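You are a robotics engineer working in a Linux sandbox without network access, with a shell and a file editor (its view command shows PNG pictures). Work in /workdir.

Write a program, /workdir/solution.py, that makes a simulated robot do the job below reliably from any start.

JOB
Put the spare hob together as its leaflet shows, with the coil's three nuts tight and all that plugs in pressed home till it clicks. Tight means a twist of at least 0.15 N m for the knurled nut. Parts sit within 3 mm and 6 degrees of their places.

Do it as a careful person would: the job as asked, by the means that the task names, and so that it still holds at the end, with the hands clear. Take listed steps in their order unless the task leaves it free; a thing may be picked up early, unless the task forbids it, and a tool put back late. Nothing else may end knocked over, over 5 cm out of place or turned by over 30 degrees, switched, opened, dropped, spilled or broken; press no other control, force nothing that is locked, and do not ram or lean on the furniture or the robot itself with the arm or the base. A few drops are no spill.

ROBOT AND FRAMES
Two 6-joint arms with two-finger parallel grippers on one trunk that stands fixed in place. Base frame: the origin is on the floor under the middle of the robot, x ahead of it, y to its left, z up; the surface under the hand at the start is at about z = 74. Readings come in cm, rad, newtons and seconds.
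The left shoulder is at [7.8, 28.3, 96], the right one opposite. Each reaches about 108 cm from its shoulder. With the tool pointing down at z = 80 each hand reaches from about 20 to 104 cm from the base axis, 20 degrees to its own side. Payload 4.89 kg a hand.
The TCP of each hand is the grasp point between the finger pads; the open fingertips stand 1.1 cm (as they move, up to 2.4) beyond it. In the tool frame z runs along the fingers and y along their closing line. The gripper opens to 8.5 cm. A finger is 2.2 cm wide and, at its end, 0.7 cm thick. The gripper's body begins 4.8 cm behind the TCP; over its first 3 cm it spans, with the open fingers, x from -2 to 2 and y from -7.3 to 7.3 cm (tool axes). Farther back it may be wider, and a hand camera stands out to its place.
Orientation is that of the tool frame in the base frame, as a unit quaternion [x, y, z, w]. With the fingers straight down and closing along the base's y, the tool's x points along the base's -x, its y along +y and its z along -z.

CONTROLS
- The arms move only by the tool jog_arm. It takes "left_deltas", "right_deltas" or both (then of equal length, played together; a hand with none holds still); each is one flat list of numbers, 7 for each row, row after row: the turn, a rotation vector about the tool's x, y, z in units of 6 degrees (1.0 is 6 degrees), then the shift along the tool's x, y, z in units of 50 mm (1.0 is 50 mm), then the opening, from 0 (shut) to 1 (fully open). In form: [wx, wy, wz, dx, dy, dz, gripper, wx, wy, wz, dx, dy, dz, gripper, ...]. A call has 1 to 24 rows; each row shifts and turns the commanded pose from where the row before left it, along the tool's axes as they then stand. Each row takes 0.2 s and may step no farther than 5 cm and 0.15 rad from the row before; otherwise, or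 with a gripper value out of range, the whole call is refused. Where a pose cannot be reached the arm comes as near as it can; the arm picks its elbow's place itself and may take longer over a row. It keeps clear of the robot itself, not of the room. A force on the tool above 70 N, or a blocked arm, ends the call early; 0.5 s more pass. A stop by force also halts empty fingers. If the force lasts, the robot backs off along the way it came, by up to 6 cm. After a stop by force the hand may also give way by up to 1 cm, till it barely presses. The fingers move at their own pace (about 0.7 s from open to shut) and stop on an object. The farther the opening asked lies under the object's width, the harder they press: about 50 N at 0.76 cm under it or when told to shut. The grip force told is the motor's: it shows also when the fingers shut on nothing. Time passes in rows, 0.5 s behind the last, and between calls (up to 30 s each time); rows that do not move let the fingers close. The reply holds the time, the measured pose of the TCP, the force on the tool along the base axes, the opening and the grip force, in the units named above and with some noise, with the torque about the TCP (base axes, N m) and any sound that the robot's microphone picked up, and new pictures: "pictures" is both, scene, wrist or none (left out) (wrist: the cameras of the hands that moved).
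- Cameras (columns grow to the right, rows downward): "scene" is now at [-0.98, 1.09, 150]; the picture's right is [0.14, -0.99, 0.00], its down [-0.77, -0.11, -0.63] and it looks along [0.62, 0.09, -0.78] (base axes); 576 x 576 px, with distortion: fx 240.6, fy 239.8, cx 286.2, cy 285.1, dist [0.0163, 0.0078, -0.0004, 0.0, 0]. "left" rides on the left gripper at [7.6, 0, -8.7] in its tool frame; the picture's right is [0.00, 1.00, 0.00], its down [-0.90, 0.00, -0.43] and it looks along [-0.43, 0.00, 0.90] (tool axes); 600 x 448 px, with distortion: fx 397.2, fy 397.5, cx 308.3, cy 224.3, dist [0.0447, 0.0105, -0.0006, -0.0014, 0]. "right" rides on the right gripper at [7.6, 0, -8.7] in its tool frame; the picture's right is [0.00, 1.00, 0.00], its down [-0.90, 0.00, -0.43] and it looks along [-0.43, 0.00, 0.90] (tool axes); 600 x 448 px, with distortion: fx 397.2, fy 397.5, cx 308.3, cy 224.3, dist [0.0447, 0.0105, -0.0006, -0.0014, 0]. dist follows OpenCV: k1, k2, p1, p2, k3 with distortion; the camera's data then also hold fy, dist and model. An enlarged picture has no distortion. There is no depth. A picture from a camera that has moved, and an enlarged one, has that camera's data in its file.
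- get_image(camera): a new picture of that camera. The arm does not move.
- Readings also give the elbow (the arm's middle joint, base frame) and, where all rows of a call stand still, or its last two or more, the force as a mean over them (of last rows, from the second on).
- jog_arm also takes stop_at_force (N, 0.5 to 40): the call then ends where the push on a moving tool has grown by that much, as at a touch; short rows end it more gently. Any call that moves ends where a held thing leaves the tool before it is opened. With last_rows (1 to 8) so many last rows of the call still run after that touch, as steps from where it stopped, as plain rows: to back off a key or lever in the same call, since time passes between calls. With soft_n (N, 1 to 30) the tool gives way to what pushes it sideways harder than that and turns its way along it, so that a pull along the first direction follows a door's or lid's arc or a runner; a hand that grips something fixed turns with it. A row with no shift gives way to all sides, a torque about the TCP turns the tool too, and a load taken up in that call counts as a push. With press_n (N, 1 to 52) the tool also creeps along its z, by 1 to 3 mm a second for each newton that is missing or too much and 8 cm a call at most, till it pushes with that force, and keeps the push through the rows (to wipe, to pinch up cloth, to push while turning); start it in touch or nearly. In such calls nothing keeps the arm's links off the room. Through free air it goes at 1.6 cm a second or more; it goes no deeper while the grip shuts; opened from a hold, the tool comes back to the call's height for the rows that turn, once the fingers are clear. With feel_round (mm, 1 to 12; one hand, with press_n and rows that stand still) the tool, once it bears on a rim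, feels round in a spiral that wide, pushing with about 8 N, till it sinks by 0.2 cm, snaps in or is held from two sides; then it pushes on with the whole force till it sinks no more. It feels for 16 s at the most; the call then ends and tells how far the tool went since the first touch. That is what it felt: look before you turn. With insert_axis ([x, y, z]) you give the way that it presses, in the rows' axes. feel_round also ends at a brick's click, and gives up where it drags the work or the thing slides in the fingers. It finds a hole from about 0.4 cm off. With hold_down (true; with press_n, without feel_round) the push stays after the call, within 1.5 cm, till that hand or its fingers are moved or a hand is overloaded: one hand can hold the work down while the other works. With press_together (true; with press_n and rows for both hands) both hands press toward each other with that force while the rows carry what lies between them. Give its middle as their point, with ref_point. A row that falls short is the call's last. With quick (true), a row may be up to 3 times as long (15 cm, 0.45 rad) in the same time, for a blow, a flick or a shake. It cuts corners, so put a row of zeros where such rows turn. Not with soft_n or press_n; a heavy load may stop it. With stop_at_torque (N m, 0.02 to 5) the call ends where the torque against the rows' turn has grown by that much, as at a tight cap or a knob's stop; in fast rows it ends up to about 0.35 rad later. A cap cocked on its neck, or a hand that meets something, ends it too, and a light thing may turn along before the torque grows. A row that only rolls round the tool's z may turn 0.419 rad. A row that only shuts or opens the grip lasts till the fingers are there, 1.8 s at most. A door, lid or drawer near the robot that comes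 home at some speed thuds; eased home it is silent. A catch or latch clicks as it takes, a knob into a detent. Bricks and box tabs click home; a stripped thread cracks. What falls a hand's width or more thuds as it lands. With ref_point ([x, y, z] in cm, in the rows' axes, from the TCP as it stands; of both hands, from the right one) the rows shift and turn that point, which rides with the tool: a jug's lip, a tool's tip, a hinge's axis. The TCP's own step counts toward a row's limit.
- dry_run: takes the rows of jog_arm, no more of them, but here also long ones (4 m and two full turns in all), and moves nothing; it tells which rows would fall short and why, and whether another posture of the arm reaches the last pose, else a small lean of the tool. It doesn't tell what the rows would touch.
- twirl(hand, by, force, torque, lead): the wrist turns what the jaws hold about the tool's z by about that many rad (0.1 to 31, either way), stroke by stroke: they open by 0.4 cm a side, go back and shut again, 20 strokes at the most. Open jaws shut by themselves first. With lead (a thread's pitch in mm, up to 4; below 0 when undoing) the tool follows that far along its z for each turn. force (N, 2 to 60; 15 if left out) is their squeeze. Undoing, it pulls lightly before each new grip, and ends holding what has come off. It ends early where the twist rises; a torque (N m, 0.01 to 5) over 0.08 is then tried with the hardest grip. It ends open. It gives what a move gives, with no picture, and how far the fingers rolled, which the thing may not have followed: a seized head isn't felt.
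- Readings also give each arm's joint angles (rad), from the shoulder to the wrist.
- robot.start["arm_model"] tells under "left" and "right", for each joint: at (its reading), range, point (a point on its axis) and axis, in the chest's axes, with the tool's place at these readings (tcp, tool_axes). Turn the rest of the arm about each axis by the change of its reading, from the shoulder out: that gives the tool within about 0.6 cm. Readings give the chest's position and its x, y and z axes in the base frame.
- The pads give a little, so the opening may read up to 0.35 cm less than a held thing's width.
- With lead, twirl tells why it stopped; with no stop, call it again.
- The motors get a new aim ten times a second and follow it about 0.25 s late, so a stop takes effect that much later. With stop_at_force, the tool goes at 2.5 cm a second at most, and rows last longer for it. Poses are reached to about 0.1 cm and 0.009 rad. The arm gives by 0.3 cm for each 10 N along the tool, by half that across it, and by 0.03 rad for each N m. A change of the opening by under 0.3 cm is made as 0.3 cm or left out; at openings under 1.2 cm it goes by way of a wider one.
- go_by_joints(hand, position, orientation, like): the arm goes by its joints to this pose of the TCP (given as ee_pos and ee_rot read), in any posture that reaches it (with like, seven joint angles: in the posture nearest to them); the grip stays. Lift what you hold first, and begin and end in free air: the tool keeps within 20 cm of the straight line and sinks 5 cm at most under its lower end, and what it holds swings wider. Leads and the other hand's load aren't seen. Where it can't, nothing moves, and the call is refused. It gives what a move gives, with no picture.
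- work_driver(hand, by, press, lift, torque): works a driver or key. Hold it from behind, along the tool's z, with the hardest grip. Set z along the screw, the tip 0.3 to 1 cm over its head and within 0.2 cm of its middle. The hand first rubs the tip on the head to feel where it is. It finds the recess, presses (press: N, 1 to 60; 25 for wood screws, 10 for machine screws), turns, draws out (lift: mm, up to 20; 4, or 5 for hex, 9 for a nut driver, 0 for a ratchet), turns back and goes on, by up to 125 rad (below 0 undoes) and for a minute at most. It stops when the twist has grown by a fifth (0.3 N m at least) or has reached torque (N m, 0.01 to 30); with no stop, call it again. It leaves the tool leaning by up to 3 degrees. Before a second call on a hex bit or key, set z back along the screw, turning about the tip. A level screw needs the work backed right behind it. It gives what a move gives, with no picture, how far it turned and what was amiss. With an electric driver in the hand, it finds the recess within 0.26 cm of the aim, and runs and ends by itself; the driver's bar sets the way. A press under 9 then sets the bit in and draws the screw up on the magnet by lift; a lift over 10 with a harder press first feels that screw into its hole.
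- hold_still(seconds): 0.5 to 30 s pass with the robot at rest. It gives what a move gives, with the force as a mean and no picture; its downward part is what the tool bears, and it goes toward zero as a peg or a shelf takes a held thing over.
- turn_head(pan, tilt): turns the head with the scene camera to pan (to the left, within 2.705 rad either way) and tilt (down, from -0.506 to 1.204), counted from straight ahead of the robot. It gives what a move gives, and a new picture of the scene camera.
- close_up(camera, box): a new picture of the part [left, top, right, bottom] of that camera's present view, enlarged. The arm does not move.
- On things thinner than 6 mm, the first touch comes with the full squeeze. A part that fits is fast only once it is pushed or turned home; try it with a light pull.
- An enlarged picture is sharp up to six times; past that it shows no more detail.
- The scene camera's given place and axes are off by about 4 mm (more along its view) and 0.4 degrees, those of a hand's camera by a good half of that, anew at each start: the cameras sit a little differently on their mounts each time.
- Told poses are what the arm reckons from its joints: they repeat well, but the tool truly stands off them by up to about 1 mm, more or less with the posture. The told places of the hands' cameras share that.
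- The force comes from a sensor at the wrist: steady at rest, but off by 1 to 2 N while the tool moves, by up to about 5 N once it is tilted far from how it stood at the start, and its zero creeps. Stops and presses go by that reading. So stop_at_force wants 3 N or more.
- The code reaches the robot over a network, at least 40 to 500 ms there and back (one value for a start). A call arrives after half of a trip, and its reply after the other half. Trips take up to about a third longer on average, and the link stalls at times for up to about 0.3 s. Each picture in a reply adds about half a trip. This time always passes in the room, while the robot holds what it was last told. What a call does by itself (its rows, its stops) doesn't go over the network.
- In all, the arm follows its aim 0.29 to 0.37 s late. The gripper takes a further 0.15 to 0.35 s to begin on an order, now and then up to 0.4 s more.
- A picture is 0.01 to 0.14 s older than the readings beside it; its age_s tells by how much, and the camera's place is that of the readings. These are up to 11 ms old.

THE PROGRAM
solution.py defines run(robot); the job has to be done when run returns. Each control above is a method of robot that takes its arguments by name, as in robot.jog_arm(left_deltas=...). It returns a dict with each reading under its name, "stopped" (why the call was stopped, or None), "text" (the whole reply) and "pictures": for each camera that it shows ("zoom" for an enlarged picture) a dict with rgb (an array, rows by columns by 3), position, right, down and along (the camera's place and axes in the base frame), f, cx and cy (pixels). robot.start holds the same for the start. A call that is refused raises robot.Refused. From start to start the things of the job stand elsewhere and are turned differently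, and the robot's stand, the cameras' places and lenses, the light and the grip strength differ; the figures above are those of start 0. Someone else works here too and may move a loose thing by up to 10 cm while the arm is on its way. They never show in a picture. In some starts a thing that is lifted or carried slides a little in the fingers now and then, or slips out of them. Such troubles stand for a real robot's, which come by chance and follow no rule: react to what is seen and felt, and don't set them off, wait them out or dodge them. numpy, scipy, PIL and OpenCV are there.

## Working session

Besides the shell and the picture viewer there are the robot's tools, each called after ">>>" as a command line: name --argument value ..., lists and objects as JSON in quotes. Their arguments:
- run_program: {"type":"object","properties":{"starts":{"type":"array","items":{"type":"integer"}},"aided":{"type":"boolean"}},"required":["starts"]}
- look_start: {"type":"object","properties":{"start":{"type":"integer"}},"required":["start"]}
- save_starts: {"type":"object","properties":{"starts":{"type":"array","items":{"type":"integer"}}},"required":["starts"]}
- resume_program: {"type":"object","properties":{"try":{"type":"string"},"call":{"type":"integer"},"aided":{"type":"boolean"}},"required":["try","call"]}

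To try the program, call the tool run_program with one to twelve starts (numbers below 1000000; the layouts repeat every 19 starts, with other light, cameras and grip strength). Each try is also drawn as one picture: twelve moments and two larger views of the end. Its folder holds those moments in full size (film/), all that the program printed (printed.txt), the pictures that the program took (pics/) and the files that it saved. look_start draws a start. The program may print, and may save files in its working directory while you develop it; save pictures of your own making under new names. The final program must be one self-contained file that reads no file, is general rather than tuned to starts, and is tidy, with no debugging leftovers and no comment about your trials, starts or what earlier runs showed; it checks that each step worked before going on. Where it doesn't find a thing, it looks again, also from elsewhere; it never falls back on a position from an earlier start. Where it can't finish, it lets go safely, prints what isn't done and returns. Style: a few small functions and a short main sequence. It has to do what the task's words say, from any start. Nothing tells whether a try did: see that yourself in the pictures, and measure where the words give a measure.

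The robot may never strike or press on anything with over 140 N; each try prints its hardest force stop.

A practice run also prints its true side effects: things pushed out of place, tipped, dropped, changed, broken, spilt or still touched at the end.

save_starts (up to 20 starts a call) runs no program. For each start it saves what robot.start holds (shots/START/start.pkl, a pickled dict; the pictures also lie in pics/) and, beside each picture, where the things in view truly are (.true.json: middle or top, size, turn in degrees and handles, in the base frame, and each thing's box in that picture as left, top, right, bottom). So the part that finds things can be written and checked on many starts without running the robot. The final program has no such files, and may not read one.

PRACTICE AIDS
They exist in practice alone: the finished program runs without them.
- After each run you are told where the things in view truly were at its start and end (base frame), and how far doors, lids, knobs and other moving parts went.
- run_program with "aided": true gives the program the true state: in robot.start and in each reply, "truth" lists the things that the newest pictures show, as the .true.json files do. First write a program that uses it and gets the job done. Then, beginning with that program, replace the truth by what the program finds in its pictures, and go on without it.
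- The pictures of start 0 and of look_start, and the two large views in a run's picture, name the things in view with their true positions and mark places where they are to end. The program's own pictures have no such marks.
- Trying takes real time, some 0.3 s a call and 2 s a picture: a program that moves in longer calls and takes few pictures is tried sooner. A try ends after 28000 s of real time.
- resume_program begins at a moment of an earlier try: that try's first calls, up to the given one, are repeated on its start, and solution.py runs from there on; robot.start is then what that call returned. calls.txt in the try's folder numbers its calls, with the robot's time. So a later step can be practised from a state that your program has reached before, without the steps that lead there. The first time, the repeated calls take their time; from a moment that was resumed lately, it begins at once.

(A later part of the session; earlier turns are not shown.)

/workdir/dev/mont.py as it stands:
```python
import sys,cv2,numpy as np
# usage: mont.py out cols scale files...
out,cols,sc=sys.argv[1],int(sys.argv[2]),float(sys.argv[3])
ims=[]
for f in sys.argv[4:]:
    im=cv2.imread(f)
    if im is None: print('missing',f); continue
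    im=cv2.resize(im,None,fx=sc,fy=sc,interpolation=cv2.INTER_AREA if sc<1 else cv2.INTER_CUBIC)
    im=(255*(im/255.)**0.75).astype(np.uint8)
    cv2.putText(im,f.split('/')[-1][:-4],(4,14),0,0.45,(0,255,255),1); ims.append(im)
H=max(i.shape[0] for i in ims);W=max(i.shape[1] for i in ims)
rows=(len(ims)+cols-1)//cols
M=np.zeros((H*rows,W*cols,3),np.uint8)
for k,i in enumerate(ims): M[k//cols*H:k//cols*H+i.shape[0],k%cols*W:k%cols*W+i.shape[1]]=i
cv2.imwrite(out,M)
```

```bash
cd /workdir && cat src/60_work.py
```

```text
# ---------------------------------------------------------------- moving things

LIFTS = sorted(itertools.product((0, 2, 4, 7, 10, 14, 20), repeat=2), key=lambda pair: sum(pair) + max(pair))
LOOKOUTS = {-1: [(45, -35, 0, 0), (60, -35, 0, 12), (72, -35, 0, 25), (72, -8, 0, 25), (60, -8, 0, 12), (45, -8, 0, 0)],
            1: [(45, 20, 0, 0), (60, 20, 0, 12), (72, 20, 0, 25), (50, 24, 90, 35)]}
SLIDES = np.array([0, 0.3, 0.6, 0.9])


def in_hand(kind):
    """The slack of a held thing's pose, in the tool's axes."""
    return np.array([0.15, 0.05, 0.3, 1.5, 4, 1] if kind in LARGE else [0.15, 0, 0.3, 0, 4, 0])


def log(*words):
    pass


def shot(name, view, *things):
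    pass


class Worker:
    """Both hands and what they know of the room."""

    def __init__(self, robot):
        self.hands = [Hand(robot, "left", 1), Hand(robot, "right", -1)]
        self.room = Room()
        self.base = self.load = self.first_seen = None

    # ------------------------------------------------------------ getting about

    def free_ways(self, hand, target, margin):
        """The corners of ways on which a hand, and what it holds, keep a margin from everything."""
        points = hand_points(round(hand.opening, 1), 0, margin)
        if self.load:
            points = np.vstack([points, apply(inv(self.load.grip), self.load.thing.kind.shape.skin)])
        heights = cv2.dilate(np.float32(self.room.heights([self.load.thing] if self.load else [])), disc(3 * margin)) + 0.7
        for via, (first, last) in itertools.product(([], [flat(58, 10 * hand.sign, 95) @ DOWN]), LIFTS):
            corners = [shift(z=first) @ hand.pose, *via, shift(z=last) @ target]
            if all(clear(heights, hand, pose, points, 0) for start, end in zip(corners, corners[1:])
                   for pose in hand.way(start, end, 1.0)):
                yield corners[first == 0:] + [target] * (last > 0)

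    def travel(self, hand, target):
        """Take a hand to a pose, over whatever is in the way."""
        corners = next((way for margin in (0.9, 0.1) for way in self.free_ways(hand, target, margin)), None)
        if corners is None:
            raise Trouble(f"there is no free way for the {hand.side} hand")
        stopped = hand.move(*corners, stride=2.5 if self.load else 4.0)
        if stopped or norm(hand.pose[:3, 3] - target[:3, 3]) > 1:
            raise Trouble(f"the {hand.side} hand was held up on its way ({stopped})")

    def park(self, hand):
        if hand.pose[2, 3] < 96:
            self.travel(hand, PARKS[hand.sign])
        elif norm(hand.pose[:3, 3] - PARKS[hand.sign][:3, 3]) > 2:
            hand.move(PARKS[hand.sign])

    def use(self, hand):
        """Get the other hand out of the way."""
        self.park(self.hands[hand is self.hands[0]])

    def lower(self, hand, target, force):
        """Go straight to a pose, slowly at the end, unless something is in the way. Returns how far short it ended."""
        near = shift(z=0.8) @ target
        if hand.pose[2, 3] < near[2, 3] + 0.3 or not hand.move(near, stride=0.5, stop_at_force=force):
            hand.move(target, stride=0.2, stop_at_force=force)
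        return hand.pose[2, 3] - target[2, 3]

    # ------------------------------------------------------------ looking

    def survey(self, offset=0, wanted=None):
        """Look over the table from above, all of it or until a wanted kind has turned up."""
        for hand in self.hands[::-1]:
            self.use(hand)
            self.park(hand)
            hand.opening = WIDE
            along_wall = [(55, None, -90, 0), (78, None, -90, 0)] * (hand.sign > 0)
            for x, y, yaw, slant in LOOKOUTS[hand.sign] + along_wall:
                hand.move(eyeing([x - abs(offset), y + offset if y else self.room.wall - 12, 112], 0, yaw, slant))
                self.room.inspect(hand)
                if wanted and not self.room.lacks(wanted):
                    return

    def go_round(self, point, kind):
        """Bring a camera to three sides of a point in turn. Gives the hand that carries it each time."""
        heights, points = self.room.heights(), hand_points(WIDE, 0.2, 1.5)
        for side in (0, 100, -100):
            poses = [(hand, eyeing([*point[:2], self.room.level + 1], 26 + 0.7 * kind.shape.radius, yaw, slant))
                     for yaw in (side, side / 2 + 15) for slant in (20, 10, 35, 45) for hand in self.hands]
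            hand, pose = next((entry for entry in poses if clear(heights, *entry, points)), (None, None))
            if hand:
                self.use(hand)
                hand.opening = WIDE
                self.travel(hand, pose)
                yield hand

    def look_round(self, kind, point):
        """Look for a thing that has been moved on the table."""
        for hand in self.go_round(point, kind):
            self.room.inspect(hand)
            if not self.room.lacks(kind):
                return

    def look_at_base(self, hand, *close):
        """A picture and enlarged parts of it, with the camera's place set right by how the base is seen."""
        views = [hand.look(), *map(hand.look, close)]
        pose, score = fit(views[:1], self.room.hob().shape, self.base.pose, np.array([1, 1, 0.3, 0.4, 0.4, 3]))
        for view in views * (score > 0.5):
            view.pose = self.base.pose @ inv(pose) @ view.pose
        return views

    def look_on_base(self, kind, carried, point, reach):
        """Take a dropped thing in if it is seen near a point of the base."""
        corners = np.r_[point[:2], self.room.level + 3] + CUBE * np.r_[[reach + kind.shape.radius] * 2, 1.5]
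        pairs = [self.look_at_base(hand, corners) for hand in self.go_round(point, kind)]
        for view in itertools.chain(*pairs):
            view.screens += self.room.screens(point)
        log("HUNT", kind.name, point, reach)
        things = self.room.spot([close for _, close in pairs], kind, carried, point, reach) if len(pairs) > 1 else []
        tinted = [(wide, colour_masks(wide)[1]) for wide, _ in pairs]
        for thing in things:
            thing.score = sorted(copy.copy(thing).weigh(*seen).score for seen in tinted)[len(tinted) // 2]
        thing = max(things, key=lambda thing: thing.score, default=Thing(kind, carried, 0))
        log("best", thing.score, thing.middle, thing.pose[2, 2])
        for view in itertools.chain(*pairs):
            shot("hunt", view, thing, Thing(kind, carried))
        if thing.score > 0.55:
            self.room.things = [other for other in self.room.things if other.kind is not kind or other.score > SURE]
            self.room.things.append(Thing(kind, thing.pose, 0.9))

    def hunt(self, kind, carried):
        """Look for a dropped thing: round where it fell, where something new shows on the base, then everywhere."""
        point, room = apply(carried, kind.shape.middle), self.room
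        near_base = norm((point - self.base.middle)[:2]) < 22 + kind.shape.radius
        room.dropped.add(kind)
        self.look_round(kind, point)
        if room.lacks(kind) and near_base and kind not in LARGE:
            views = [self.look_at_base(hand)[0] for hand in self.go_round(self.base.middle, BASE)]
            for view in views:
                shot("novel", view, Thing(kind, carried))
            for place in room.novelties(views, self.base) if views else ():
                if room.lacks(kind):
                    self.look_on_base(kind, carried, place, 1 + kind.shape.radius / 2)
        if room.lacks(kind, 0.68) and kind not in LARGE:
            self.survey(0, kind)
        if room.lacks(kind, 0.68 + 0.07 * (kind in LARGE)) and near_base:
            self.look_on_base(kind, carried, point, 6)

    def find(self, kind):
        """The loose thing of a kind that is known best."""
        kind = CRADLE if kind is FUSE and not self.room.counts[FUSE] else kind
        for offset, least in ((6, 0.68), (-6, 0.68), (None, 0.62)):
            found = [thing for thing in self.room.things if thing.kind is kind and thing.seat is None and thing.score > least]
            if found:
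                return max(found, key=lambda thing: thing.score)
            if offset:
                self.survey(offset, kind)
        raise Trouble(f"the {kind.name} is nowhere to be seen")

    def strays(self):
        """The loose things that lie on the base."""
        return [thing for thing in self.room.things
                if thing.seat is None and thing is not self.base and self.base.covers(thing.middle)]

    def close_look(self, hand, thing, margin=0.0):
        """An enlarged picture of a thing, with its neighbours noted as what may hide it."""
        points = np.vstack(thing.hulls())
        view = hand.look(np.vstack([points + margin * corner for corner in CUBE]))
        view.screens += self.room.screens(thing.middle, [thing])
        return view

    def sight(self, hand, thing):
        """Look again at a thing under the hand. Returns whether it lies as it was thought to."""
        view, kind = self.close_look(hand, thing, 0.5), thing.kind
        turned = [nudged(thing.pose, np.r_[np.zeros(5), yaw]) for yaw in range(-12, 13, 4)]
        coarse, _ = search([view], kind.shape, turned, 1.2)[0]
        pose, score = max((fit([view], kind.shape, start) for start in (thing.pose, coarse)), key=score_of)
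        log("sight", kind.name, score, (pose - thing.pose)[:2, 3], wrapped(yaw_of(pose) - yaw_of(thing.pose)))
        shot("sight", view, Thing(kind, pose))
        if kind in self.room.dropped and kind not in LARGE:
            level = self.room.level + BOARD * (thing in self.strays())
            other, rival = locate([view], kind, [shift(z=level) @ rest for rest in kind.rests()], thing.middle, 1.0)
            log("rival", rival, other[2, 2], pose[2, 2])
            if rival > max(score + 0.06, 0.55) and not (kind in HOLES and abs(other[2, :3] @ pose[2, :3]) > 0.99):
                thing.pose = other
                return False
        if score < (0.48 if kind is COVER else 0.55):
            raise Trouble(f"the {kind.name} is not where it was")
        flipped = kind in HOLES and wrong_way_up(view, kind, pose)
        thing.score = max(thing.score, score)
        thing.pose = pose @ shift(*2 * kind.shape.middle) @ turn(X * 180) if flipped else pose
        return not flipped

    def sight_grip(self, move):
        """Note how a thing sits between the fingers while it still rests where it was, and how that looks."""
        hand, thing = move.hand, move.thing
        view = self.close_look(hand, thing, 0.5)
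        pose, score = fit([view], thing.kind.shape, thing.pose, ON_TABLE * [1, 1, 0, 0, 0, thing.kind in LARGE])
        log("gripped", score, (pose - thing.pose)[:2, 3], wrapped(yaw_of(pose) - yaw_of(thing.pose)))
        shot("gripped", view, Thing(thing.kind, pose))
        thing.pose = pose if score > 0.5 else thing.pose
        self.load = move._replace(grip=inv(thing.pose) @ hand.pose)
        self.first_seen, _ = fit([view.within(hand.pose)], thing.kind.shape, inv(self.load.grip), in_hand(thing.kind))

    def sight_load(self):
        """See whether the held thing has slid or sagged between the fingers, and allow for it."""
        hand, kind, before = self.load.hand, self.load.thing.kind, self.first_seen
        points = apply(hand.pose @ before, kind.shape.skin)
        view = hand.look(np.vstack([points + 0.5 * corner - 0.5 * Z for corner in CUBE])).within(hand.pose)
        fits = [fit([view], kind.shape, shift(*-slide * hand.pose[2, :3]) @ before, in_hand(kind)) for slide in SLIDES]
        seen, score = fits[np.argmax(np.array([score for _, score in fits]) - 0.1 * SLIDES)]
        change = norm(apply(seen, kind.shape.skin) - apply(before, kind.shape.skin), axis=1).max()
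        log("held", score, change, (seen - before)[:3, 3], turn_of(seen @ inv(before)))
        shot("held", view, Thing(kind, seen))
        if score < 0.45:
            raise Trouble(f"the {kind.name} has twisted in the fingers")
        if change > 0.24:
            self.load, self.first_seen = self.load._replace(grip=self.load.grip @ before @ inv(seen)), seen

    def sight_base(self, hand, seat):
        """Find the base, with all that is on it, so that a seat on it is placed as this hand sees it from here."""
        view, base, hob = hand.look(), self.base, self.room.hob()
        if self.load:
            view.screens += [(hand.pose @ inv(self.load.grip), self.load.thing.kind.shape.solids)]
        slack = np.array([1, 1, 0.15, 0.4, 0.4, 5])
        pose, score = fit([view], hob.shape, base.pose, slack)
        if score < 0.55:
            moved, _ = locate([view], hob, [shift(z=self.room.level)], base.middle, 12)
            pose, score = max((pose, score), fit([view], hob.shape, moved, slack), key=score_of)
        log("base", score, (pose - base.pose)[:3, 3], turn_of(pose @ inv(base.pose)))
        shot("base", view, Thing(hob, pose))
        if score < 0.45:
            raise Trouble("the base is not where it was")
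        spot = view.ground(view.project(apply(pose, seat[:3, 3])), self.room.level + seat[2, 3])
        base.pose = flat(*spot, yaw_of(pose)) @ shift(*-seat[:3, 3])
        for thing in self.room.things:
            thing.pose = thing.pose if thing.seat is None else base.pose @ thing.seat

    def in_place(self, hand, thing):
        """Whether a part that has just been let go is seen in its seat."""
        hand.grip(WIDE)
        self.sight_base(hand, thing.seat)
        view = self.close_look(hand, thing)
        pose, score = fit([view], thing.kind.shape, thing.pose)
        log("review", score, (pose - thing.pose)[:2, 3], wrapped(yaw_of(pose) - yaw_of(thing.pose)))
        shot("review", view, Thing(thing.kind, pose))
        return score > 0.55 and norm((pose - thing.pose)[:2, 3]) < 0.3

    # ------------------------------------------------------------ handling

    def check_grip(self, move):
        if not -0.4 < move.hand.gap - move.width < 0.3:
            raise Slip(f"the hand does not hold the {move.thing.kind.name}")

    def take(self, move):
        hand, thing = move.hand, move.thing
        hand.settle(shift(z=3) @ thing.pose @ move.grip)
        short = self.lower(hand, thing.pose @ move.grip, 6)
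        if short > 0.25:
            raise Trouble(f"the fingers met something at the {thing.kind.name}")
        if move.play:
            hand.grip(move.width - (0.25 if thing.kind in (CRADLE, FUSE) else 0.8))
            log("grip", short, hand.gap, move.width, hand.reading("gripper_force"))
            self.check_grip(move)

    def let_go(self, move):
        move.hand.grip(move.width + 2 * max(move.play, 0.25))
        move.hand.move(shift(z=4) @ move.hand.pose, stride=1.5)
        self.load = None

    def drag(self, move):
        """Slide a thing over the table, with the side that is gripped just clear of it."""
        hand, thing, up = move.hand, move.thing, shift(z=0.3 * (move.play > 0))
        hand.move(up @ hand.pose)
        hand.jog([up @ pose @ move.grip for pose in dragged_through(thing.pose, move.target)], stop_at_force=25)
        hand.move(inv(up) @ hand.pose)
        reached = hand.pose @ inv(move.grip)
        thing.pose = flat(*reached[:2, 3], self.room.level, yaw_of(reached))
        self.let_go(move)

    def carry(self, target):
        """Bring the load to just over a pose. Returns how high over it the load is clear of everything."""
        hand, thing = self.load.hand, self.load.thing
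        under = apply(target, thing.kind.shape.skin)
        rise = (cv2.dilate(np.float32(self.room.heights([thing])), disc(2))[cells_of(under)] - under[:, 2]).max()
        self.travel(hand, shift(z=rise + 1.2) @ target @ self.load.grip)
        self.check_grip(self.load)
        return rise

    def put_down(self, target):
        self.carry(target)
        move = self.load
        log("put", self.lower(move.hand, shift(z=-0.4) @ target @ move.grip, 4), move.hand.reading("force"))
        move.thing.pose = target
        self.let_go(move)

    def put_back(self):
        """Put the load where it came from, or on a free spot if that was on the base."""
        hand, thing, grip, width = self.load[:4]
        planner = Planner(self.room, self.hands, thing)
        spots = [pose for rest in thing.kind.rests() if thing in self.strays() for pose in planner.spots(rest)
                 if (pose @ grip)[2, 2] < -0.47 and planner.fits(hand, pose @ grip, width, LEEWAYS[2])]
        self.put_down([*spots, thing.pose][0])

    def push(self, hand, force):
        """Push straight down with a force, and ease off again. A hard push starts from the arm's own springing."""
        start = hand.pose
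        if force > 40:
            hand.move(shift(z=-0.6) @ start, stride=0.2)
        if not hand.move(shift(z=-0.8 - 0.06 * force) @ hand.pose, stride=0.2, stop_at_force=min(force, 38)):
            hand.move(shift(z=0.8 + 0.06 * force + 0.6 * (force > 40)) @ hand.pose, stride=0.5)

    def press_home(self, hand):
        """Push harder and harder until something clicks. Returns whether it did."""
        for force in (12, 24, 38, 50):
            if not hand.clicked:
                self.push(hand, force)
                log("pushed", force, hand.pose[2, 3], hand.clicked)
        return hand.clicked

    def feel(self, hand, kind):
        """Feel round for the way in. The fuse is rubbed to and fro along its clips."""
        start = hand.pose
        if kind is FUSE:
            along = (start @ inv(self.load.grip))[:3, 0]
            hand.move(*(shift(*way * along - 0.8 * Z) @ start for way in (0, 0.45, -0.45, 0)), start, stride=0.2)
        else:
            hand.jog([start] * 2, press_n=8, feel_round=3, insert_axis=(-start[2, :3]).tolist())

    def thread(self, hand, kind, tool):
        """Lower the load onto its pegs or pins, feeling round for them if need be. Returns whether they went in."""
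        for feeling in (False, True):
            if feeling:
                self.feel(hand, kind)
                log("felt", (hand.pose - tool)[:3, 3])
                tool = shift(*(hand.pose - tool)[:2, 3]) @ tool
            short = self.lower(hand, tool, 5)
            log("lowered", short, hand.reading("force"), bool(hand.reply["stopped"]))
            if kind in CLICKING and short < 1:
                self.press_home(hand)
            else:
                self.push(hand, 5 if kind is NUT else 9)
            log("depth", (hand.pose - tool)[:3, 3], hand.reading("torque"))
            if hand.clicked or hand.pose[2, 3] < tool[2, 3] + 0.28 and (feeling or kind not in CLICKING):
                return True
        return False

    def press_on(self, thing):
        """Press a part home with the shut fingertips."""
        hand = self.hands[0]
        tool = min((thing.pose @ tips @ shift(z=-fingertip(0)) for tips, _, _ in holds(CLICKING[thing.kind], 0, ACROSS)),
                   key=lambda pose: abs(wrapped(yaw_of(pose) + 30)))
        self.use(hand)
        hand.grip(0)
        self.travel(hand, shift(z=4) @ tool)
        self.sight_base(hand, thing.seat)
        tool = shift(*(apply(thing.pose, CLICKING[thing.kind]) - tool[:3, 3])[:2]) @ tool
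        hand.settle(shift(z=1.5) @ tool)
        log("tips", self.lower(hand, tool, 5))
        hand.clicked = False
        clicked = self.press_home(hand)
        hand.move(shift(z=5) @ tool, stride=1.5)
        return clicked

    def tighten(self, hand, tool):
        """Run a nut down its post. Returns whether it is tight."""
        for height in (0.3, 0.1, 0.1, 0.1, 0.1, 0.1):
            stopped = hand.order("twirl", hand=hand.side, by=16, lead=1.0, torque=0.25)
            log("twirl", hand.pose[2, 3] - tool[2, 3], hand.reading("force"), hand.gap)
            if stopped:
                return "twist" in stopped
            hand.opening = hand.gap
            hand.move(shift(z=tool[2, 3] + height - hand.pose[2, 3]) @ hand.pose, stride=0.2, stop_at_force=5)
        return False

    def set_on(self, seat):
        """Bring the load over its seat and lower it onto what is to hold it. Returns the tool pose in which it is home."""
        hand, kind = self.load.hand, self.load.thing.kind
        lookout = shift(-13 * (kind is COVER)) @ seat
        hand.clicked = False
        for _ in range(4):
            rise = self.carry(self.base.pose @ lookout)
            self.sight_load()
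            self.sight_base(hand, seat)
            tool = self.base.pose @ seat @ self.load.grip
            if norm((hand.pose - self.base.pose @ lookout @ self.load.grip)[:2, 3]) < 1.5:
                if kind is COVER:
                    hand.move(shift(z=rise + 1.2) @ tool, stride=2.0)
                    self.lower(hand, shift(z=2.4) @ tool, 5)
                hand.settle(shift(z=2.3 if kind is COVER else rise + 0.5) @ tool)
                log("aim", (hand.pose - tool)[:2, 3], turn_of(hand.pose @ inv(tool)))
                if self.thread(hand, kind, shift(z=0.6 * (kind is NUT)) @ tool):
                    return tool
                hand.move(shift(z=rise + 1.2) @ tool, stride=1.0)
        raise Trouble(f"the {kind.name} does not go on")

    def seat(self, target):
        """Put the load on the base, make it fast and check that it is."""
        move, seat = self.load, inv(self.base.pose) @ target
        hand, thing, tool = move.hand, move.thing, self.set_on(seat)
        fast = self.tighten(hand, tool) if thing.kind is NUT else hand.clicked
        log("seated", fast, hand.pose[2, 3] - tool[2, 3])
        thing.pose = self.base.pose @ seat
        thing.settle(seat)
        self.let_go(move)
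        if not fast and (thing.kind is NUT or not self.in_place(hand, thing)
                         or thing.kind in CLICKING and not self.press_on(thing)):
            raise Trouble(f"the {thing.kind.name} does not sit right")

    def perform(self, move):
        """Make one move. Returns whether it was made: it is not when a closer look calls for another plan."""
        hand, thing = move.hand, move.thing
        log("MOVE", hand.side, thing.kind.name, move.use, move.play, thing.middle, move.target[:2, 3])
        self.use(hand)
        hand.opening = min(move.width + 2 * move.play, WIDE)
        self.travel(hand, hover(thing.pose @ move.grip))
        if not self.sight(hand, thing):
            return False
        self.take(move)
        if move.use == DRAG:
            self.drag(move)
            return True
        if thing.kind is CRADLE:
            self.room.things.append(Thing(CRADLE, thing.pose))
            thing.kind, self.room.counts[FUSE] = FUSE, 1
        self.sight_grip(move)
        hand.move(shift(z=1.5) @ hand.pose, stride=0.5)
        (self.seat if move.use == SEAT else self.put_down)(move.target)
        return True

    def recover(self, move, trouble):
        """Put back what is still held, or else look for the thing anew."""
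        hand, thing = move.hand, move.thing
        self.room.shunned.append(thing.pose @ move.grip)
        if self.load and not isinstance(trouble, Slip):
            with contextlib.suppress(Slip):
                return self.put_back()
        astray = self.load or thing.seat is not None or thing in self.strays()
        pose = hand.pose @ inv(self.load.grip) if self.load else thing.pose
        self.let_go(move)
        self.room.things.remove(thing)
        if not astray:
            self.look_round(thing.kind, thing.middle)
        if thing.kind is not BASE and (astray or self.room.lacks(thing.kind, 0.68)):
            self.hunt(thing.kind, pose)

    def attempt(self, move):
        """Make a move, or else recover from what went wrong in it. Returns whether it was made."""
        try:
            return self.perform(move)
        except Trouble as trouble:
            print(f"Trying again: {trouble}.")
            log("TROUBLE", trouble, move.hand.pose[:3, 3])
            self.recover(move, trouble)
            return False

    def prepare(self):
        """Find the things, and pull the base within reach."""
        for hand in self.hands:
            log("calibrated", hand.calibrate())
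        self.survey()
        log("room", [(t.kind.name, *t.middle[:2].round().tolist(), round(float(t.score), 2)) for t in self.room.things])
        for _ in range(8):
            self.base = self.find(BASE)
            if beyond_reach(self.base.pose) < 0.3:
                return self.base.settle(UPRIGHT)
            self.attempt(plan(self.room, self.hands, self.base, nearer(self.base, self.find(COVER)), False))
        raise Trouble("the base would not come within reach")

    def install(self, step):
        """Do one step of the leaflet. What has fallen on the base is taken off it first."""
        kind, self.room.shunned = step[0], []
        for _ in range(14):
            thing, goals = next(iter(self.strays()), None) or self.find(kind), seats(self.base.pose, step)
            if thing.kind is not kind and thing.kind is not CRADLE:
                move = plan(self.room, self.hands, thing, Planner(self.room, self.hands, thing).spots(UPRIGHT), False)
            elif kind not in (*CLICKING, NUT) and any(map(thing.sits_in, goals)):
                return thing.settle(inv(self.base.pose) @ next(filter(thing.sits_in, goals)))
            else:
                move = plan(self.room, self.hands, thing, goals, True)
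            if self.attempt(move) and move.use == SEAT:
                return
        raise Trouble(f"the {kind.name} would not go to its place")

    def retire(self):
        """Put down what is held and take both hands away."""
        if self.load:
            self.put_back()
        for hand in sorted(self.hands, key=lambda hand: hand.pose[2, 3]):
            self.park(hand)
```

```bash
cd /workdir && cat dev/e1.py dev/dbg.py dev/mk.sh dev/build.py dev/lg.sh dev/off.py dev/st.py dev/ed.py dev/hunts.py tmp/x.py tmp/th.py; ls runs | tail -20
```

```text
FROM = None
ONLY = range(19)
DROPS = 0
GROUPS = None
def run(robot):
    t0 = _time.time()
    if FROM: w = restore(robot, f'/workdir/runs/{FROM[0]}/state_{FROM[1]}.pkl')
    else: w = Worker(Spy(robot))
    rng = np.random.default_rng(int(robot.start['left_joint angles'][1] * 1e4 + robot.start['pictures']['left']['f'] * 100) if not FROM else 1)
    due = [False]; real = w.set_on
    def set_on(seat):
        if due[0]:
            due[0] = False; hand = w.load.hand; kind = w.load.thing.kind; big = kind in LARGE
            spot = w.base.pose @ seat
            if rng.random() < .5:
                spot[:2, 3] = spot[:2, 3] + rng.uniform(-3, 3, 2) if big else apply(w.base.pose, [rng.uniform(-15, 6), rng.uniform(-11, 11), 0])[:2]
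                spot[2, 3] = 75.1; high, tilt = 80, 0
            else:
                spot = w.load.thing.pose.copy(); high, tilt = rng.uniform(78, 82), rng.uniform(0, 40) * (not big)
            w.carry(spot); hand.move(shift(z=max(0, high - kind.bottom(hand.pose @ inv(w.load.grip)))) @ hand.pose @ turn(Y * tilt))
            hand.grip(hand.gap + 1.5); raise Slip('test drop')
        return real(seat)
    w.set_on = set_on
    def truth(kind):
        word = kind.name.split()[-1] if kind is not RED_CAP else 'sensor'
        log('TRUTH', {(t['name'], *t['centre'], t.get('yaw'), t.get('tilt')) for ts in TRUTH for t in ts if word in t['name']})
    spot = w.room.spot
    def told_spot(views, kind, *more):
        truth(kind); return spot(views, kind, *more)
    w.room.spot = told_spot
    hunt = w.hunt
    def told_hunt(kind, pose):
        c = _time.process_time(); hunt(kind, pose); truth(kind)
        log('HUNTED', round(_time.process_time() - c), [(*t.middle.round(1).tolist(), t.pose[2, :3].round(1).tolist(), round(float(t.score), 2)) for t in w.room.things if t.kind is kind and t.seat is None])
    w.hunt = told_hunt
    i = -1; only, drops = ONLY, DROPS
    try:
        if not FROM: w.prepare()
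        if GROUPS: only, drops = GROUPS(w)
        if drops: w.tighten = lambda hand, tool: [hand.order("twirl", hand=hand.side, by=4, lead=1.0, torque=0.25)] and True
        for i, step in enumerate(STEPS):
            if FROM and i < FROM[1] or i not in only: continue
            dump(w, i); log('real', round(_time.time() - t0), 'cpu', round(_time.process_time()))
            due[0] = rng.random() < drops
            w.install(step)
        dump(w, 19); print('ALL DONE')
    except Trouble as e: print('GAVE UP', i, e); log('GAVE UP', i, e); dump(w, 'end')
    except robot.Refused as e: print('REFUSED', i, e); log('REFUSED', i, e)
    w.retire()

# ---- debugging helpers
import pickle, os, time as _time
np.set_printoptions(precision=2, suppress=True, linewidth=170)
_n = [0]; TRUTH = []
def log(*words):
    with open('log.txt', 'a') as f: print(*[f'{w:.2f}' if isinstance(w, (float, np.floating)) else w for w in words], file=f)
def shot(name, view, *things):
    _n[0] += 1
    im = (255 * (np.clip(view.rgb[:, :, ::-1], 0, 255) / 255.) ** .75).astype(np.uint8).copy()
    for t in things:
        for u in view.outline(t.kind.shape, t.pose)[1]: cv2.circle(im, tuple((u * 16).astype(int)), 13, (255, 0, 255), -1, cv2.LINE_AA, 4)
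    cv2.imwrite(f's{_n[0]:03}_{name}.jpg', im)
    pickle.dump(dict(pose=view.pose, f=view.f, centre=view.centre, png=cv2.imencode('.png', view.rgb.astype(np.uint8))[1], screens=view.screens, things=[(t.kind.name, t.pose) for t in things]), open(f's{_n[0]:03}_{name}.pkl', 'wb'))
    log(f'  [s{_n[0]:03}]')
KN = {k.name: k for k in SMALL + LARGE + [FUSE]}
def loadroom(s):
    th, bare, known, wall, front = pickle.load(open(f'/workdir/tmp/room{s}.pkl', 'rb'))
    room = Room(); room.bare, room.known, room.wall, room.front = bare, known, wall, front
    room.things = [Thing(CRADLE, p @ shift(z=.88), sc) if n == 'cradle' else Thing(KN[n], p, sc) for n, p, sc in th]
    return room

class Spy:
    """counts calls, logs unusual reply lines"""
    def __init__(s, robot, n=0): s.r, s.n, s.start, s.Refused = robot, n, robot.start, robot.Refused
    def __getattr__(s, name):
        def call(**kw):
            rep = getattr(s.r, name)(**kw); s.n += 1
            if rep.get('truth'): TRUTH.append(rep['truth']); del TRUTH[:-3]
            if name != 'close_up':
                odd = [l for l in rep['text'].split('\n') if l and not l.startswith(('time', 'left_', 'right_', 'chest', 'head pan', 'left joints', 'right joints')) and 'by as much as was asked' not in l and not l.startswith('stops so far')]
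                if odd: log(f'   #{s.n}', name, ' / '.join(odd)[:330])
            return rep
        return call
def dump(w, tag):
    r = w.room
    d = dict(n=w.hands[0].robot.n, room={k: v for k, v in r.__dict__.items() if k not in ('things', 'counts', 'spot', 'dropped')}, dropped=[k.name for k in r.dropped], counts={k.name: v for k, v in r.counts.items()},
             things=[{**t.__dict__, 'kind': t.kind.name} for t in r.things],
             hands=[{k: v for k, v in h.__dict__.items() if k != 'robot'} for h in w.hands])
    for h in d['hands']: h['reply'] = {k: v for k, v in h['reply'].items() if k != 'pictures'}
    import gzip; pickle.dump(d, gzip.open(f'state_{tag}.pkl', 'wb', 1)); log(f'== state {tag} at call {d["n"]}')
def restore(robot, path):
    import gzip; d = pickle.load(gzip.open(path, 'rb'))
    spy = Spy(robot, d['n']); spy.start = dict(robot.start, pictures={h['side']: h['lens'] for h in d['hands']})
    w = Worker(spy); w.room.__dict__.update(d['room']); w.room.counts = {KN[k]: v for k, v in d['counts'].items()}
    w.room.dropped = {KN[k] for k in d.get('dropped', [])}
    for t in d['things']:
        th = Thing(None, None); th.__dict__.update(t); th.kind = KN[t['kind']]; w.room.things.append(th)
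    for h, e in zip(w.hands, d['hands']): h.__dict__.update(e)
    w.base = next(t for t in w.room.things if t.kind is BASE); w.base.settle(UPRIGHT)
    return w
# mk.sh 'ONLY = ...' 'DROPS = ..' : dev build with settings appended
cd /workdir; printf '%s\n' "$@" > tmp/set.py; python3 dev/build.py dev/dbg.py dev/e1.py tmp/set.py
# usage: build.py [extra files...]  -> solution.py ; modules named on the command line with a leading '-' are left out
import sys,glob,os
skip=[a[1:] for a in sys.argv[1:] if a.startswith('-')]
files=[f for f in sorted(glob.glob('/workdir/src/*.py')) if not any(os.path.basename(f).startswith(s) for s in skip)]+[a for a in sys.argv[1:] if not a.startswith('-')]
src=''.join(open(f).read() for f in files)
compile(src,'solution.py','exec')
open('/workdir/solution.py','w').write(src); print(len(src.splitlines()),'lines')
# compact view of a log: lg.sh run [from-pattern] [grep -v pattern]
awk -v p="${2:-.}" '$0~p{f=1} f' runs/$1*/log.txt | tr '\n' '|' | sed 's/|  \[s/ [s/g; s/  */ /g; s/\[ /[/g; s/ \]/]/g' | tr '|' '\n' | grep -Ev "${3:-^zzz}" | cut -c1-${4:-330}
import sys,glob,pickle,os,time,json
for f in sorted(glob.glob('/workdir/src/*.py')): exec(compile(open(f).read(),f,'exec'))
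np.set_printoptions(precision=3,suppress=True,linewidth=170)
def mkview(d,mount=np.eye(4)):
    T=d['told']; v=View(dict(right=T[:3,0],down=T[:3,1],along=T[:3,2],position=T[:3,3],f=d['f'],cx=d['centre'][0],cy=d['centre'][1],rgb=d['rgb']),mount,[(d['tool'],fingers(d['gap']))])
    v.tool,v.gap,v.side,v.name=d['tool'],d['gap'],d['side'],d['name']; return v
def sweep(s): return [mkview(d) for d in pickle.load(open(sorted(glob.glob(f'/workdir/runs/*_start{s}/sweep.pkl'))[-1],'rb'))]
def draw(v,items=(),gamma=.75,text=None):
    im=(255*(np.clip(v.rgb[:,:,::-1],0,255)/255.)**gamma).astype(np.uint8).copy()
    for sh,T in items:
        for u in v.outline(sh,T)[1]: cv2.circle(im,tuple((u*16).astype(int)),13,(255,0,255),-1,cv2.LINE_AA,4)
    cv2.putText(im,text or getattr(v,'name',''),(4,14),0,.45,(0,255,255),1)
    return im
def save(ims,cols=3,sc=1,f='/workdir/tmp/a.png'):
    H=max(i.shape[0] for i in ims);W=max(i.shape[1] for i in ims);rows=(len(ims)+cols-1)//cols
    M=np.zeros((H*rows,W*cols,3),np.uint8)
    for k,i in enumerate(ims): M[k//cols*H:k//cols*H+i.shape[0],k%cols*W:k%cols*W+i.shape[1]]=i if i.ndim==3 else i[...,None]
    cv2.imwrite(f,cv2.resize(M,None,fx=sc,fy=sc,interpolation=cv2.INTER_AREA))

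class FakeHand:
    """replays one recorded lookout"""
    def __init__(s,d):
        s.d=d; s.pose=d['tool']; s.gap=d['gap']; s.side=d['side']; s.big=None; s.zooms=0
    def look(s,points=None):
        d=s.d; v=mkview(d,d['mount'])
        if points is None: return v
        s.zooms+=1
        if s.big is None:
            K=3; s.f=d['f']*K; s.c=(d['centre']+.5)*K-.5
            H,W=d['rgb'].shape[:2]; s.big=cv2.resize(d['rgb'],None,fx=K,fy=K,interpolation=cv2.INTER_CUBIC)
            for f,c,png in d['tiles']:
                im=cv2.imdecode(png,1); k=s.f/f
                M=np.array([[k,0,s.c[0]-k*c[0]],[0,k,s.c[1]-k*c[1]]])
                cv2.warpAffine(im,M,(W*K,H*K),s.big,cv2.INTER_CUBIC,cv2.BORDER_TRANSPARENT)
        px=v.project(points); size=v.size
        low=np.clip(px.min(0)-15,0,size-100); high=np.clip(px.max(0)+15,low+100,size)
        l,h=(low*3).astype(int),(high*3).astype(int)
        e=dict(d); e['rgb']=s.big[l[1]:h[1],l[0]:h[0]]; k=min(600/(h-l)[0],600/(h-l)[1])
        e['rgb']=cv2.resize(e['rgb'],None,fx=k,fy=k,interpolation=cv2.INTER_CUBIC if k>1 else cv2.INTER_AREA)
        e['f']=s.f*k; e['centre']=(s.c-l+.5)*k-.5
        return mkview(e,d['mount'])
def recs(s): return pickle.load(open(f'/workdir/runs/009_start{s}/sweep.pkl','rb'))
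def truth(s):
    d=json.load(open(f'/workdir/shots/{s}/pics/000_scene.true.json'))
    return d if isinstance(d,list) else d['things']
def loadshot(f):
    d=pickle.load(open(f,'rb')); T=d['pose']
    v=View(dict(right=T[:3,0],down=T[:3,1],along=T[:3,2],position=T[:3,3],f=d['f'],cx=d['centre'][0],cy=d['centre'][1],rgb=cv2.imdecode(d['png'],1)),np.eye(4),d['screens'])
    v.things=d['things']; v.name=os.path.basename(f)[:-4]; return v
def kind_of(solids): return next((k for k in SMALL+LARGE if len(k.shape.solids)==len(solids) and np.allclose(k.shape.solids[0][2],solids[0][2]) and np.allclose(k.shape.solids[0][1],solids[0][1])),None)
# offline: loadstate(run, step) -> Worker with a dummy robot
exec(open('/workdir/dev/t_plan.py').read().split("if __name__")[0])
_src=open('/workdir/dev/dbg.py').read()
exec(_src[_src.index('class Spy'):])
class _R:
    start={}; Refused=Exception
def loadstate(run,step): return restore(_R(),glob.glob(f'/workdir/runs/{run}*/state_{step}.pkl')[0])
def told(m): return f"{m.hand.side[0].upper()}{['D','>','='][m.use]}{m.thing.kind.name[:5]} play{m.play} ({m.target[0,3]:.0f},{m.target[1,3]:.0f},up{m.target[2,2]:.0f}) tilt {tilt_of(m.thing.pose@m.grip):.0f}/{tilt_of(m.target@m.grip):.0f}"
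def sub(f,a,b,n=1):
    f='/workdir/'+f; s=open(f).read(); assert s.count(a)==n,(f,a,s.count(a)); open(f,'w').write(s.replace(a,b))
def between(f,a,b,new):
    """replace from the start of a up to (not including) b"""
    f='/workdir/'+f; s=open(f).read(); i=s.index(a); j=s.index(b,i) if b else len(s); open(f,'w').write(s[:i]+new+s[j:])
# offline hunt cases from logs
exec(open('/workdir/dev/st.py').read())
def cases(pattern='021_*'):
    out=[]
    for run in sorted(glob.glob('/workdir/runs/'+pattern)):
        L=open(run+'/log.txt').read().split('\n'); step=0; first=False
        for i,l in enumerate(L):
            if l.startswith('== state'): step=int(l.split()[2])
            if l.startswith('TROUBLE'): first=True; why=l
            if l.startswith('HUNT') and i+5<len(L) and L[i+1].startswith('TRUTH'):
                shots=[m.group(1) for x in L[i+3:i+6] for m in [re.match(r'  \[(s\d+)\]',x)] if m]
                out.append(dict(run=os.path.basename(run),step=step,shots=[f'{run}/{s}_hunt.pkl' for s in shots],truth=eval(L[i+1][6:]),first=first,why=why)); first=False
    return out
def setup(c):
    w=loadstate(c['run'],c['step']); views=[loadshot(f) for f in c['shots']]
    for v in views: v.screens=v.screens[:1]
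    name,carried=views[0].things[1]; kind=KN[name]; room=w.room
    cand=[t for t in room.things if t.seat is None and t.kind in (kind,CRADLE if kind is FUSE else kind)]
    L=open(f"/workdir/runs/{c['run']}/log.txt").read(); m=re.search(r'MOVE \w+ [a-z ]+ \d [\d.]+ \[ *([-\d.]+) +([-\d.]+)',L[L.index(f"== state {c['step']} "):])
    gone=min(cand,key=lambda t:norm(t.middle[:2]-[float(m[1]),float(m[2])]))
    if kind is not FUSE: room.things.remove(gone)
    tr=[t for t in c['truth'] if all(norm(np.array(t[1:3])-o.middle[:2])>.7 for o in room.things if o.kind is kind)]
    tr=min(tr,key=lambda t:norm(np.array(t[1:3])-carried[:2,3]),default=None)
    return room,views,kind,carried,tr
def GROUPS(w):
    c = w.find(COVER).middle; log('cover', c)
    if c[0] > 93:
        def drag(move):
            hand, thing, up = move.hand, move.thing, shift(z=0.3 * (move.play > 0))
            hand.move(up @ hand.pose); log('DRAG', yaw_of(thing.pose), yaw_of(move.target), move.grip[:3, 3], hand.reading('force'))
            poses = [up @ pose @ move.grip for pose in dragged_through(thing.pose, move.target)]
            for k in range(0, len(poses), 3):
                stop = hand.jog(poses[k:k + 3], stop_at_force=25); p = poses[k:k + 3][-1]
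                log(k, hand.pose[:3, 3], (hand.pose - p)[:3, 3], turn_of(hand.pose @ inv(p)), hand.reading('force'), hand.reading('torque'), hand.gap, hand.reading('joint angles'))
                if stop: shot('stop', hand.look()); break
            hand.move(inv(up) @ hand.pose)
            reached = hand.pose @ inv(move.grip)
            thing.pose = flat(*reached[:2, 3], w.room.level, yaw_of(reached)); w.let_go(move)
        w.drag = drag
        return (7, 17), 0
    return ((1, 3, 4, 5, 7, 8) if w.base.pose[0, 3] < 75 else (1, 9, 10, 11, 12, 13, 16)), 1.0
exec(open('/workdir/dev/hunts.py').read())
def log(*a): print('   ',*a)
C=[c for c in cases() if c['first']]
for k in map(int,sys.argv[1:]):
    room,views,kind,carried,tr=setup(C[k]); print(k,C[k]['run'],kind.name,tr and tr[1:],flush=True); t0=time.process_time()
    base=next(t for t in room.things if t.kind is BASE)
    hob=Group([(t.seat,t.kind.shape) for t in sorted(room.things,key=lambda t:t is not base) if t.seat is not None])
    for v in views:
        p,s=fit([v],hob,base.pose,np.array([1,1,.3,.4,.4,3]))
        if s>.5: v.pose=base.pose@inv(p)@v.pose
    keep=[list(v.screens) for v in views]
    places=[(p,1+kind.shape.radius/2) for p in room.novelties(views,base)] if kind not in LARGE else []
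    for v,s in zip(views,keep): v.screens=s+room.screens(carried[:3,3])
    for p,reach in places+[(apply(carried,kind.shape.middle),6)]:
        t=room.spot(views,kind,carried,p,reach)
        if t.score>.55: break
    print('    =>',t.middle.round(1),round(t.score,2),round(time.process_time()-t0),'s',flush=True)
018_start23
018_start24
018_start25
018_start26
018_start27
018_start28
019_start19
019_start37
020_start37
021_start32
021_start33
021_start34
021_start35
021_start36
021_start56
022_start32
022_start34
022_start35
022_start36
022_start56
```

```bash
cd /workdir && bash dev/lg.sh 022_start36 "state 1" | head -50; ls runs/022_start36 | tr '\n' ' '; nproc
```

```text
== state 1 at call 196
real 566 cpu 144
MOVE left heat sink 2 0.60 [52.65 -7.81 75.2] [80.82 22.81]
sight heat sink 0.85 [-0.02 0.13] -0.40 [s001]
grip -0.01 2.80 2.80 48.00
gripped 0.80 [-0.06 -0.05] 0.00 [s002]
TROUBLE test drop [72.61 18.13 83.4] [s003] [s004] [s005]
novel [(62.0, 28.4, 1.29), (71.7, 34.4, 1.16), (73.4, 19.9, 1.38), (79.0, 22.9, 1.15)]
HUNT heat sink [73.43 19.91 75.15] 2.74
TRUTH {('heat sink', 72.8, 17.4, 76.5, 81.0, 27)}
spotted [(0.47, 72.9, 17.4, 76.3, -1.0), (0.59, 72.8, 18.2, 75.0, -0.9), (0.48, 73.0, 18.4, 75.0, -0.9), (0.46, 73.0, 17.7, 75.1, -1.0)]
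best 0.59 [72.85 18.21 74.97] -0.93 [s006] [s007] [s008] [s009] [s010] [s011]
TRUTH {('heat sink', 72.8, 17.4, 76.5, 81.0, 27)}
HUNTED 95 [(72.8, 18.2, 75.0, [0.4, -0.1, -0.9], 0.9)]
GAVE UP 1 the hands cannot get the heat sink to its place
calls.txt film film.png log.txt pics printed.txt s001_sight.jpg s001_sight.pkl s002_gripped.jpg s002_gripped.pkl s003_novel.jpg s003_novel.pkl s004_novel.jpg s004_novel.pkl s005_novel.jpg s005_novel.pkl s006_hunt.jpg s006_hunt.pkl s007_hunt.jpg s007_hunt.pkl s008_hunt.jpg s008_hunt.pkl s009_hunt.jpg s009_hunt.pkl s010_hunt.jpg s010_hunt.pkl s011_hunt.jpg s011_hunt.pkl solution.py state_1.pkl state_end.pkl 2
```

```bash
cd /workdir && bash dev/lg.sh 022_start32 "state 1" '^zzz' 200 | head -120
```

```text
== state 1 at call 148
real 390 cpu 101
MOVE left heat sink 2 0.60 [55.96 -23.74 75.2] [85.7 7.51]
sight heat sink 0.85 [0.13 0.06] -0.21 [s001]
grip -0.03 2.81 2.80 41.40
gripped 0.84 [-0.05 0.09] 0.00 [s002]
TROUBLE test drop [56.13 -23.7 83.56]
TRUTH {('heat sink', 55.1, -23.2, 75.2, -35.0, 0)}
HUNTED 3 [(55.0, -23.2, 75.2, [0.0, 0.0, 1.0], 0.79)]
MOVE left heat sink 2 0.60 [54.97 -23.16 75.2] [85.7 7.51]
sight heat sink 0.03 [1.31 1.19] 13.49 [s003]
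rival 0.00 1.00 1.00
TROUBLE the heat sink is not where it was [54.99 -23.16 82.44]
MOVE left heat sink 2 0.60 [57.92 -13.97 75.2] [85.7 7.51]
sight heat sink 0.86 [0.08 -0.06] -0.08 [s004]
rival 0.86 1.00 1.00
grip 0.03 2.81 2.80 41.40
gripped 0.85 [0.01 0.01] 0.00 [s005]
held 0.49 0.73 [0.45 0. -0.5] [-0. 1.63 -0.] [s006]
base 0.84 [-0.06 0.05 0.08] [0.15 0.09 0.11] [s007]
aim [-0.11 0.02] [-0.16 -0.13 -0.18]
lowered 1.36 [0.5, 0.0, 0.5] True
depth [-0.02 0.01 1.31] [-0.04, 0.06, 0.01]
 #189 jog_arm the left tool went since the first touch: [0.06, -0.21, -0.88] / stopped in row 2 (left hand): it sank and bears again, or is held from two sides; the commanded pose is now the measured 
felt [0.04 -0.23 0.46]
lowered 0.49 [-0.1, 0.2, 0.3] True
depth [0.06 -0.05 0.47] [-0.04, 0.0, 0.01]
held 0.52 0.35 [0.09 0. -0.18] [0. 3.21 0.] [s008]
base 0.83 [-0.08 -0.03 0.09] [0.04 0.04 -0.01] [s009]
aim [0. -0.01] [-0.28 -0.12 -0.25]
lowered 1.53 [-0.3, -0.2, 0.0] True
depth [0.08 -0.03 1.52] [-0.06, -0.05, 0.0]
 #201 jog_arm the left tool went since the first touch: [0.06, -0.29, -0.88] / stopped in row 2 (left hand): it sank and bears again, or is held from two sides; the commanded pose is now the measured 
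felt [0.12 -0.32 0.65]
lowered 0.67 [-0.4, 0.4, 0.7] True
depth [0.03 -0.03 0.69] [-0.08, 0.02, -0.02]
held 0.56 0.24 [0.09 0. -0.1] [-0. 2.27 -0.] [s010]
base 0.87 [0.01 0. 0.08] [0.05 0.05 0.08] [s011]
aim [-0.02 -0.04] [0.05 0.01 0.24]
lowered 1.49 [-0.1, 0.0, 0.9] True
depth [0.02 -0.02 1.48] [-0.06, -0.05, -0.01]
 #211 jog_arm the left tool went since the first touch: [0.01, -0.29, -0.85] / stopped in row 2 (left hand): it sank and bears again, or is held from two sides; the commanded pose is now the measured 
felt [0.06 -0.3 0.6]
lowered 0.64 [-0.2, 0.2, 0.6] True
depth [0.05 -0.06 0.67] [-0.13, -0.11, 0.0]
held 0.57 0.27 [0.06 0. -0.14] [-0. 2.38 -0.] [s012]
base 0.89 [-0.04 0.05 0.11] [0.08 0.03 0.04] [s013]
aim [0.05 -0.06] [-0.3 0.11 -0.2]
lowered 1.47 [-0.3, 0.4, -0.7] True
depth [0.07 0.01 1.42] [-0.07, -0.13, -0.02]
 #223 jog_arm the left tool went since the first touch: [-0.02, -0.41, -0.81] / stopped in row 2 (left hand): it sank and bears again, or is held from two sides; the commanded pose is now the measured
felt [0.02 -0.41 0.6]
lowered 0.60 [-0.5, 0.4, 0.7] True
depth [0.02 -0.04 0.6] [-0.02, -0.14, 0.0]
TROUBLE the heat sink does not go on [85.53 8.1 79.94]
put 1.03 [-0.1, 0.4, 0.1]
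MOVE left heat sink 1 0.60 [58.02 -14.03 75.2] [50. 10.]
sight heat sink 0.79 [0.3 -0.29] -0.25 [s014]
rival 0.82 1.00 1.00
grip -0.05 5.99 6.00 45.10
gripped 0.83 [-0.09 0.06] 0.00 [s015]
put 0.40 [0.4, -0.1, 0.4]
MOVE left heat sink 2 0.60 [50. 10. 75.2] [85.55 7.77]
sight heat sink 0.88 [0.23 -0.05] -0.49 [s016]
rival 0.88 1.00 1.00
grip -0.07 2.81 2.80 41.90
gripped 0.85 [0.05 0.05] 0.00 [s017]
held 0.51 0.46 [0.23 0. -0.32] [-0. 1.45 -0.] [s018]
base 0.91 [0.17 -0.04 0.06] [-0.06 -0.01 0.04] [s019]
aim [0.01 -0.04] [-0.07 -0.12 0.15]
lowered 1.18 [0.3, 0.2, 0.8] True
depth [-0.03 -0.02 1.16] [-0.03, 0.0, 0.0]
 #261 jog_arm the left tool went since the first touch: [0.03, 0.17, -0.84] / stopped in row 2 (left hand): it sank and bears again, or is held from two sides; the commanded pose is now the measured o
felt [0.01 0.12 0.34]
lowered 0.37 [0.7, 0.3, 0.7] True
depth [0. 0.03 0.37] [0.07, 0.04, -0.01]
held 0.57 0.14 [0.02 0. -0.1] [-0. 0.77 -0.] [s020]
base 0.89 [0.04 -0.04 0.05] [-0.04 0.04 -0.08] [s021]
aim [0.02 0.06] [0.09 0.04 0.23]
lowered 1.18 [0.2, 0.7, 0.9] True
depth [-0.02 -0.06 1.17] [0.03, 0.03, -0.01]
 #272 jog_arm the left tool went since the first touch: [0.01, 0.23, -0.83] / stopped in row 2 (left hand): it sank and bears again, or is held from two sides; the commanded pose is now the measured o
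felt [-0.03 0.21 0.32]
lowered 0.33 [0.7, 0.1, 0.7] True
depth [0.01 0. 0.32] [0.02, -0.01, -0.01]
held 0.62 0.09 [-0.05 0. 0.03] [0. 0.56 -0.] [s022]
base 0.88 [0.03 -0.01 0.05] [-0.05 0.01 -0.01] [s023]
aim [0. -0.08] [-0.15 -0.04 -0.16]
lowered 1.15 [0.2, 0.0, 0.9] True
depth [-0.02 0.02 1.14] [0.0, 0.02, -0.01]
 #284 jog_arm the left tool went since the first touch: [0.0, 0.33, -0.81] / stopped in row 2 (left hand): it sank and bears again, or is held from two sides; the commanded pose is now the measured on
felt [-0.01 0.33 0.31]
lowered 0.30 [0.6, -0.2, 0.5] True
depth [0.03 -0.02 0.3] [-0.07, 0.05, -0.01]
held 0.55 0.13 [0.03 0. -0.05] [0. 1.57 -0.] [s024]
base 0.89 [0.02 0.05 0.05] [-0.05 0.01 -0.01] [s025]
aim [-0.05 0.04] [-0.15 0.12 0.09]
lowered 1.11 [-0.1, 0.6, 0.8] True
depth [0.04 -0.03 1.09] [-0.11, 0.0, 0.0]
 #294 jog_arm the left tool went since the first touch: [-0.04, 0.23, -0.81] / stopped in row 2 (left hand): it sank and bears again, or is held from two sides; the commanded pose is now the measured 
felt [-0.01 0.18 0.31]
lowered 0.31 [-0.1, 0.2, 0.9] True
depth [0.04 -0.01 0.3] [0.04, -0.01, 0.01]
TROUBLE the heat sink does not go on [85.71 7.52 80.29]
put 0.69 [0.5, 0.3, 0.6]
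MOVE left heat sink 2 0.60 [50.29 10. 75.2] [85.81 7.62]
sight heat sink 0.84 [-0.11 -0.31] -0.05 [s026]
rival 0.85 1.00 1.00
grip 0.01 2.81 2.80 41.70
gripped 0.59 [-0.01 0.06] 0.00 [s027]
 #311 jog_arm stopped in row 6 (left hand): the held thing left the tool; the commanded pose is now the measured one
TROUBLE something slipped out of the left hand [52.38 9.56 83.04]
TRUTH {('heat sink', 50.7, 9.3, 75.2, -39.0, 0)}
HUNTED 3 [(50.7, 9.4, 75.2, [0.0, 0.0, 1.0], 0.8)]
MOVE left heat sink 2 0.60 [50.68 9.39 75.2] [85.81 7.62]
sight heat sink 0.85 [0.15 -0.07] 0.45 [s028]
rival 0.85 1.00 1.00
grip -0.05 2.81 2.80 41.50
gripped 0.87 [0.05 0.04] 0.00 [s029]
 #327 jog_arm stopped in row 9 (left hand): the held thing left the tool; the commanded pose is now the measured one
```

```bash
cd /workdir && R=runs/022_start32; python3 dev/mont.py tmp/a.png 3 0.8 $R/s005_gripped.jpg $R/s006_held.jpg $R/s008_held.jpg $R/s017_gripped.jpg $R/s018_held.jpg $R/s022_held.jpg; R=runs/022_start36; python3 dev/mont.py tmp/b.png 3 0.8 $R/s007_hunt.jpg $R/s009_hunt.jpg $R/s011_hunt.jpg
```

```text
(no output)
```

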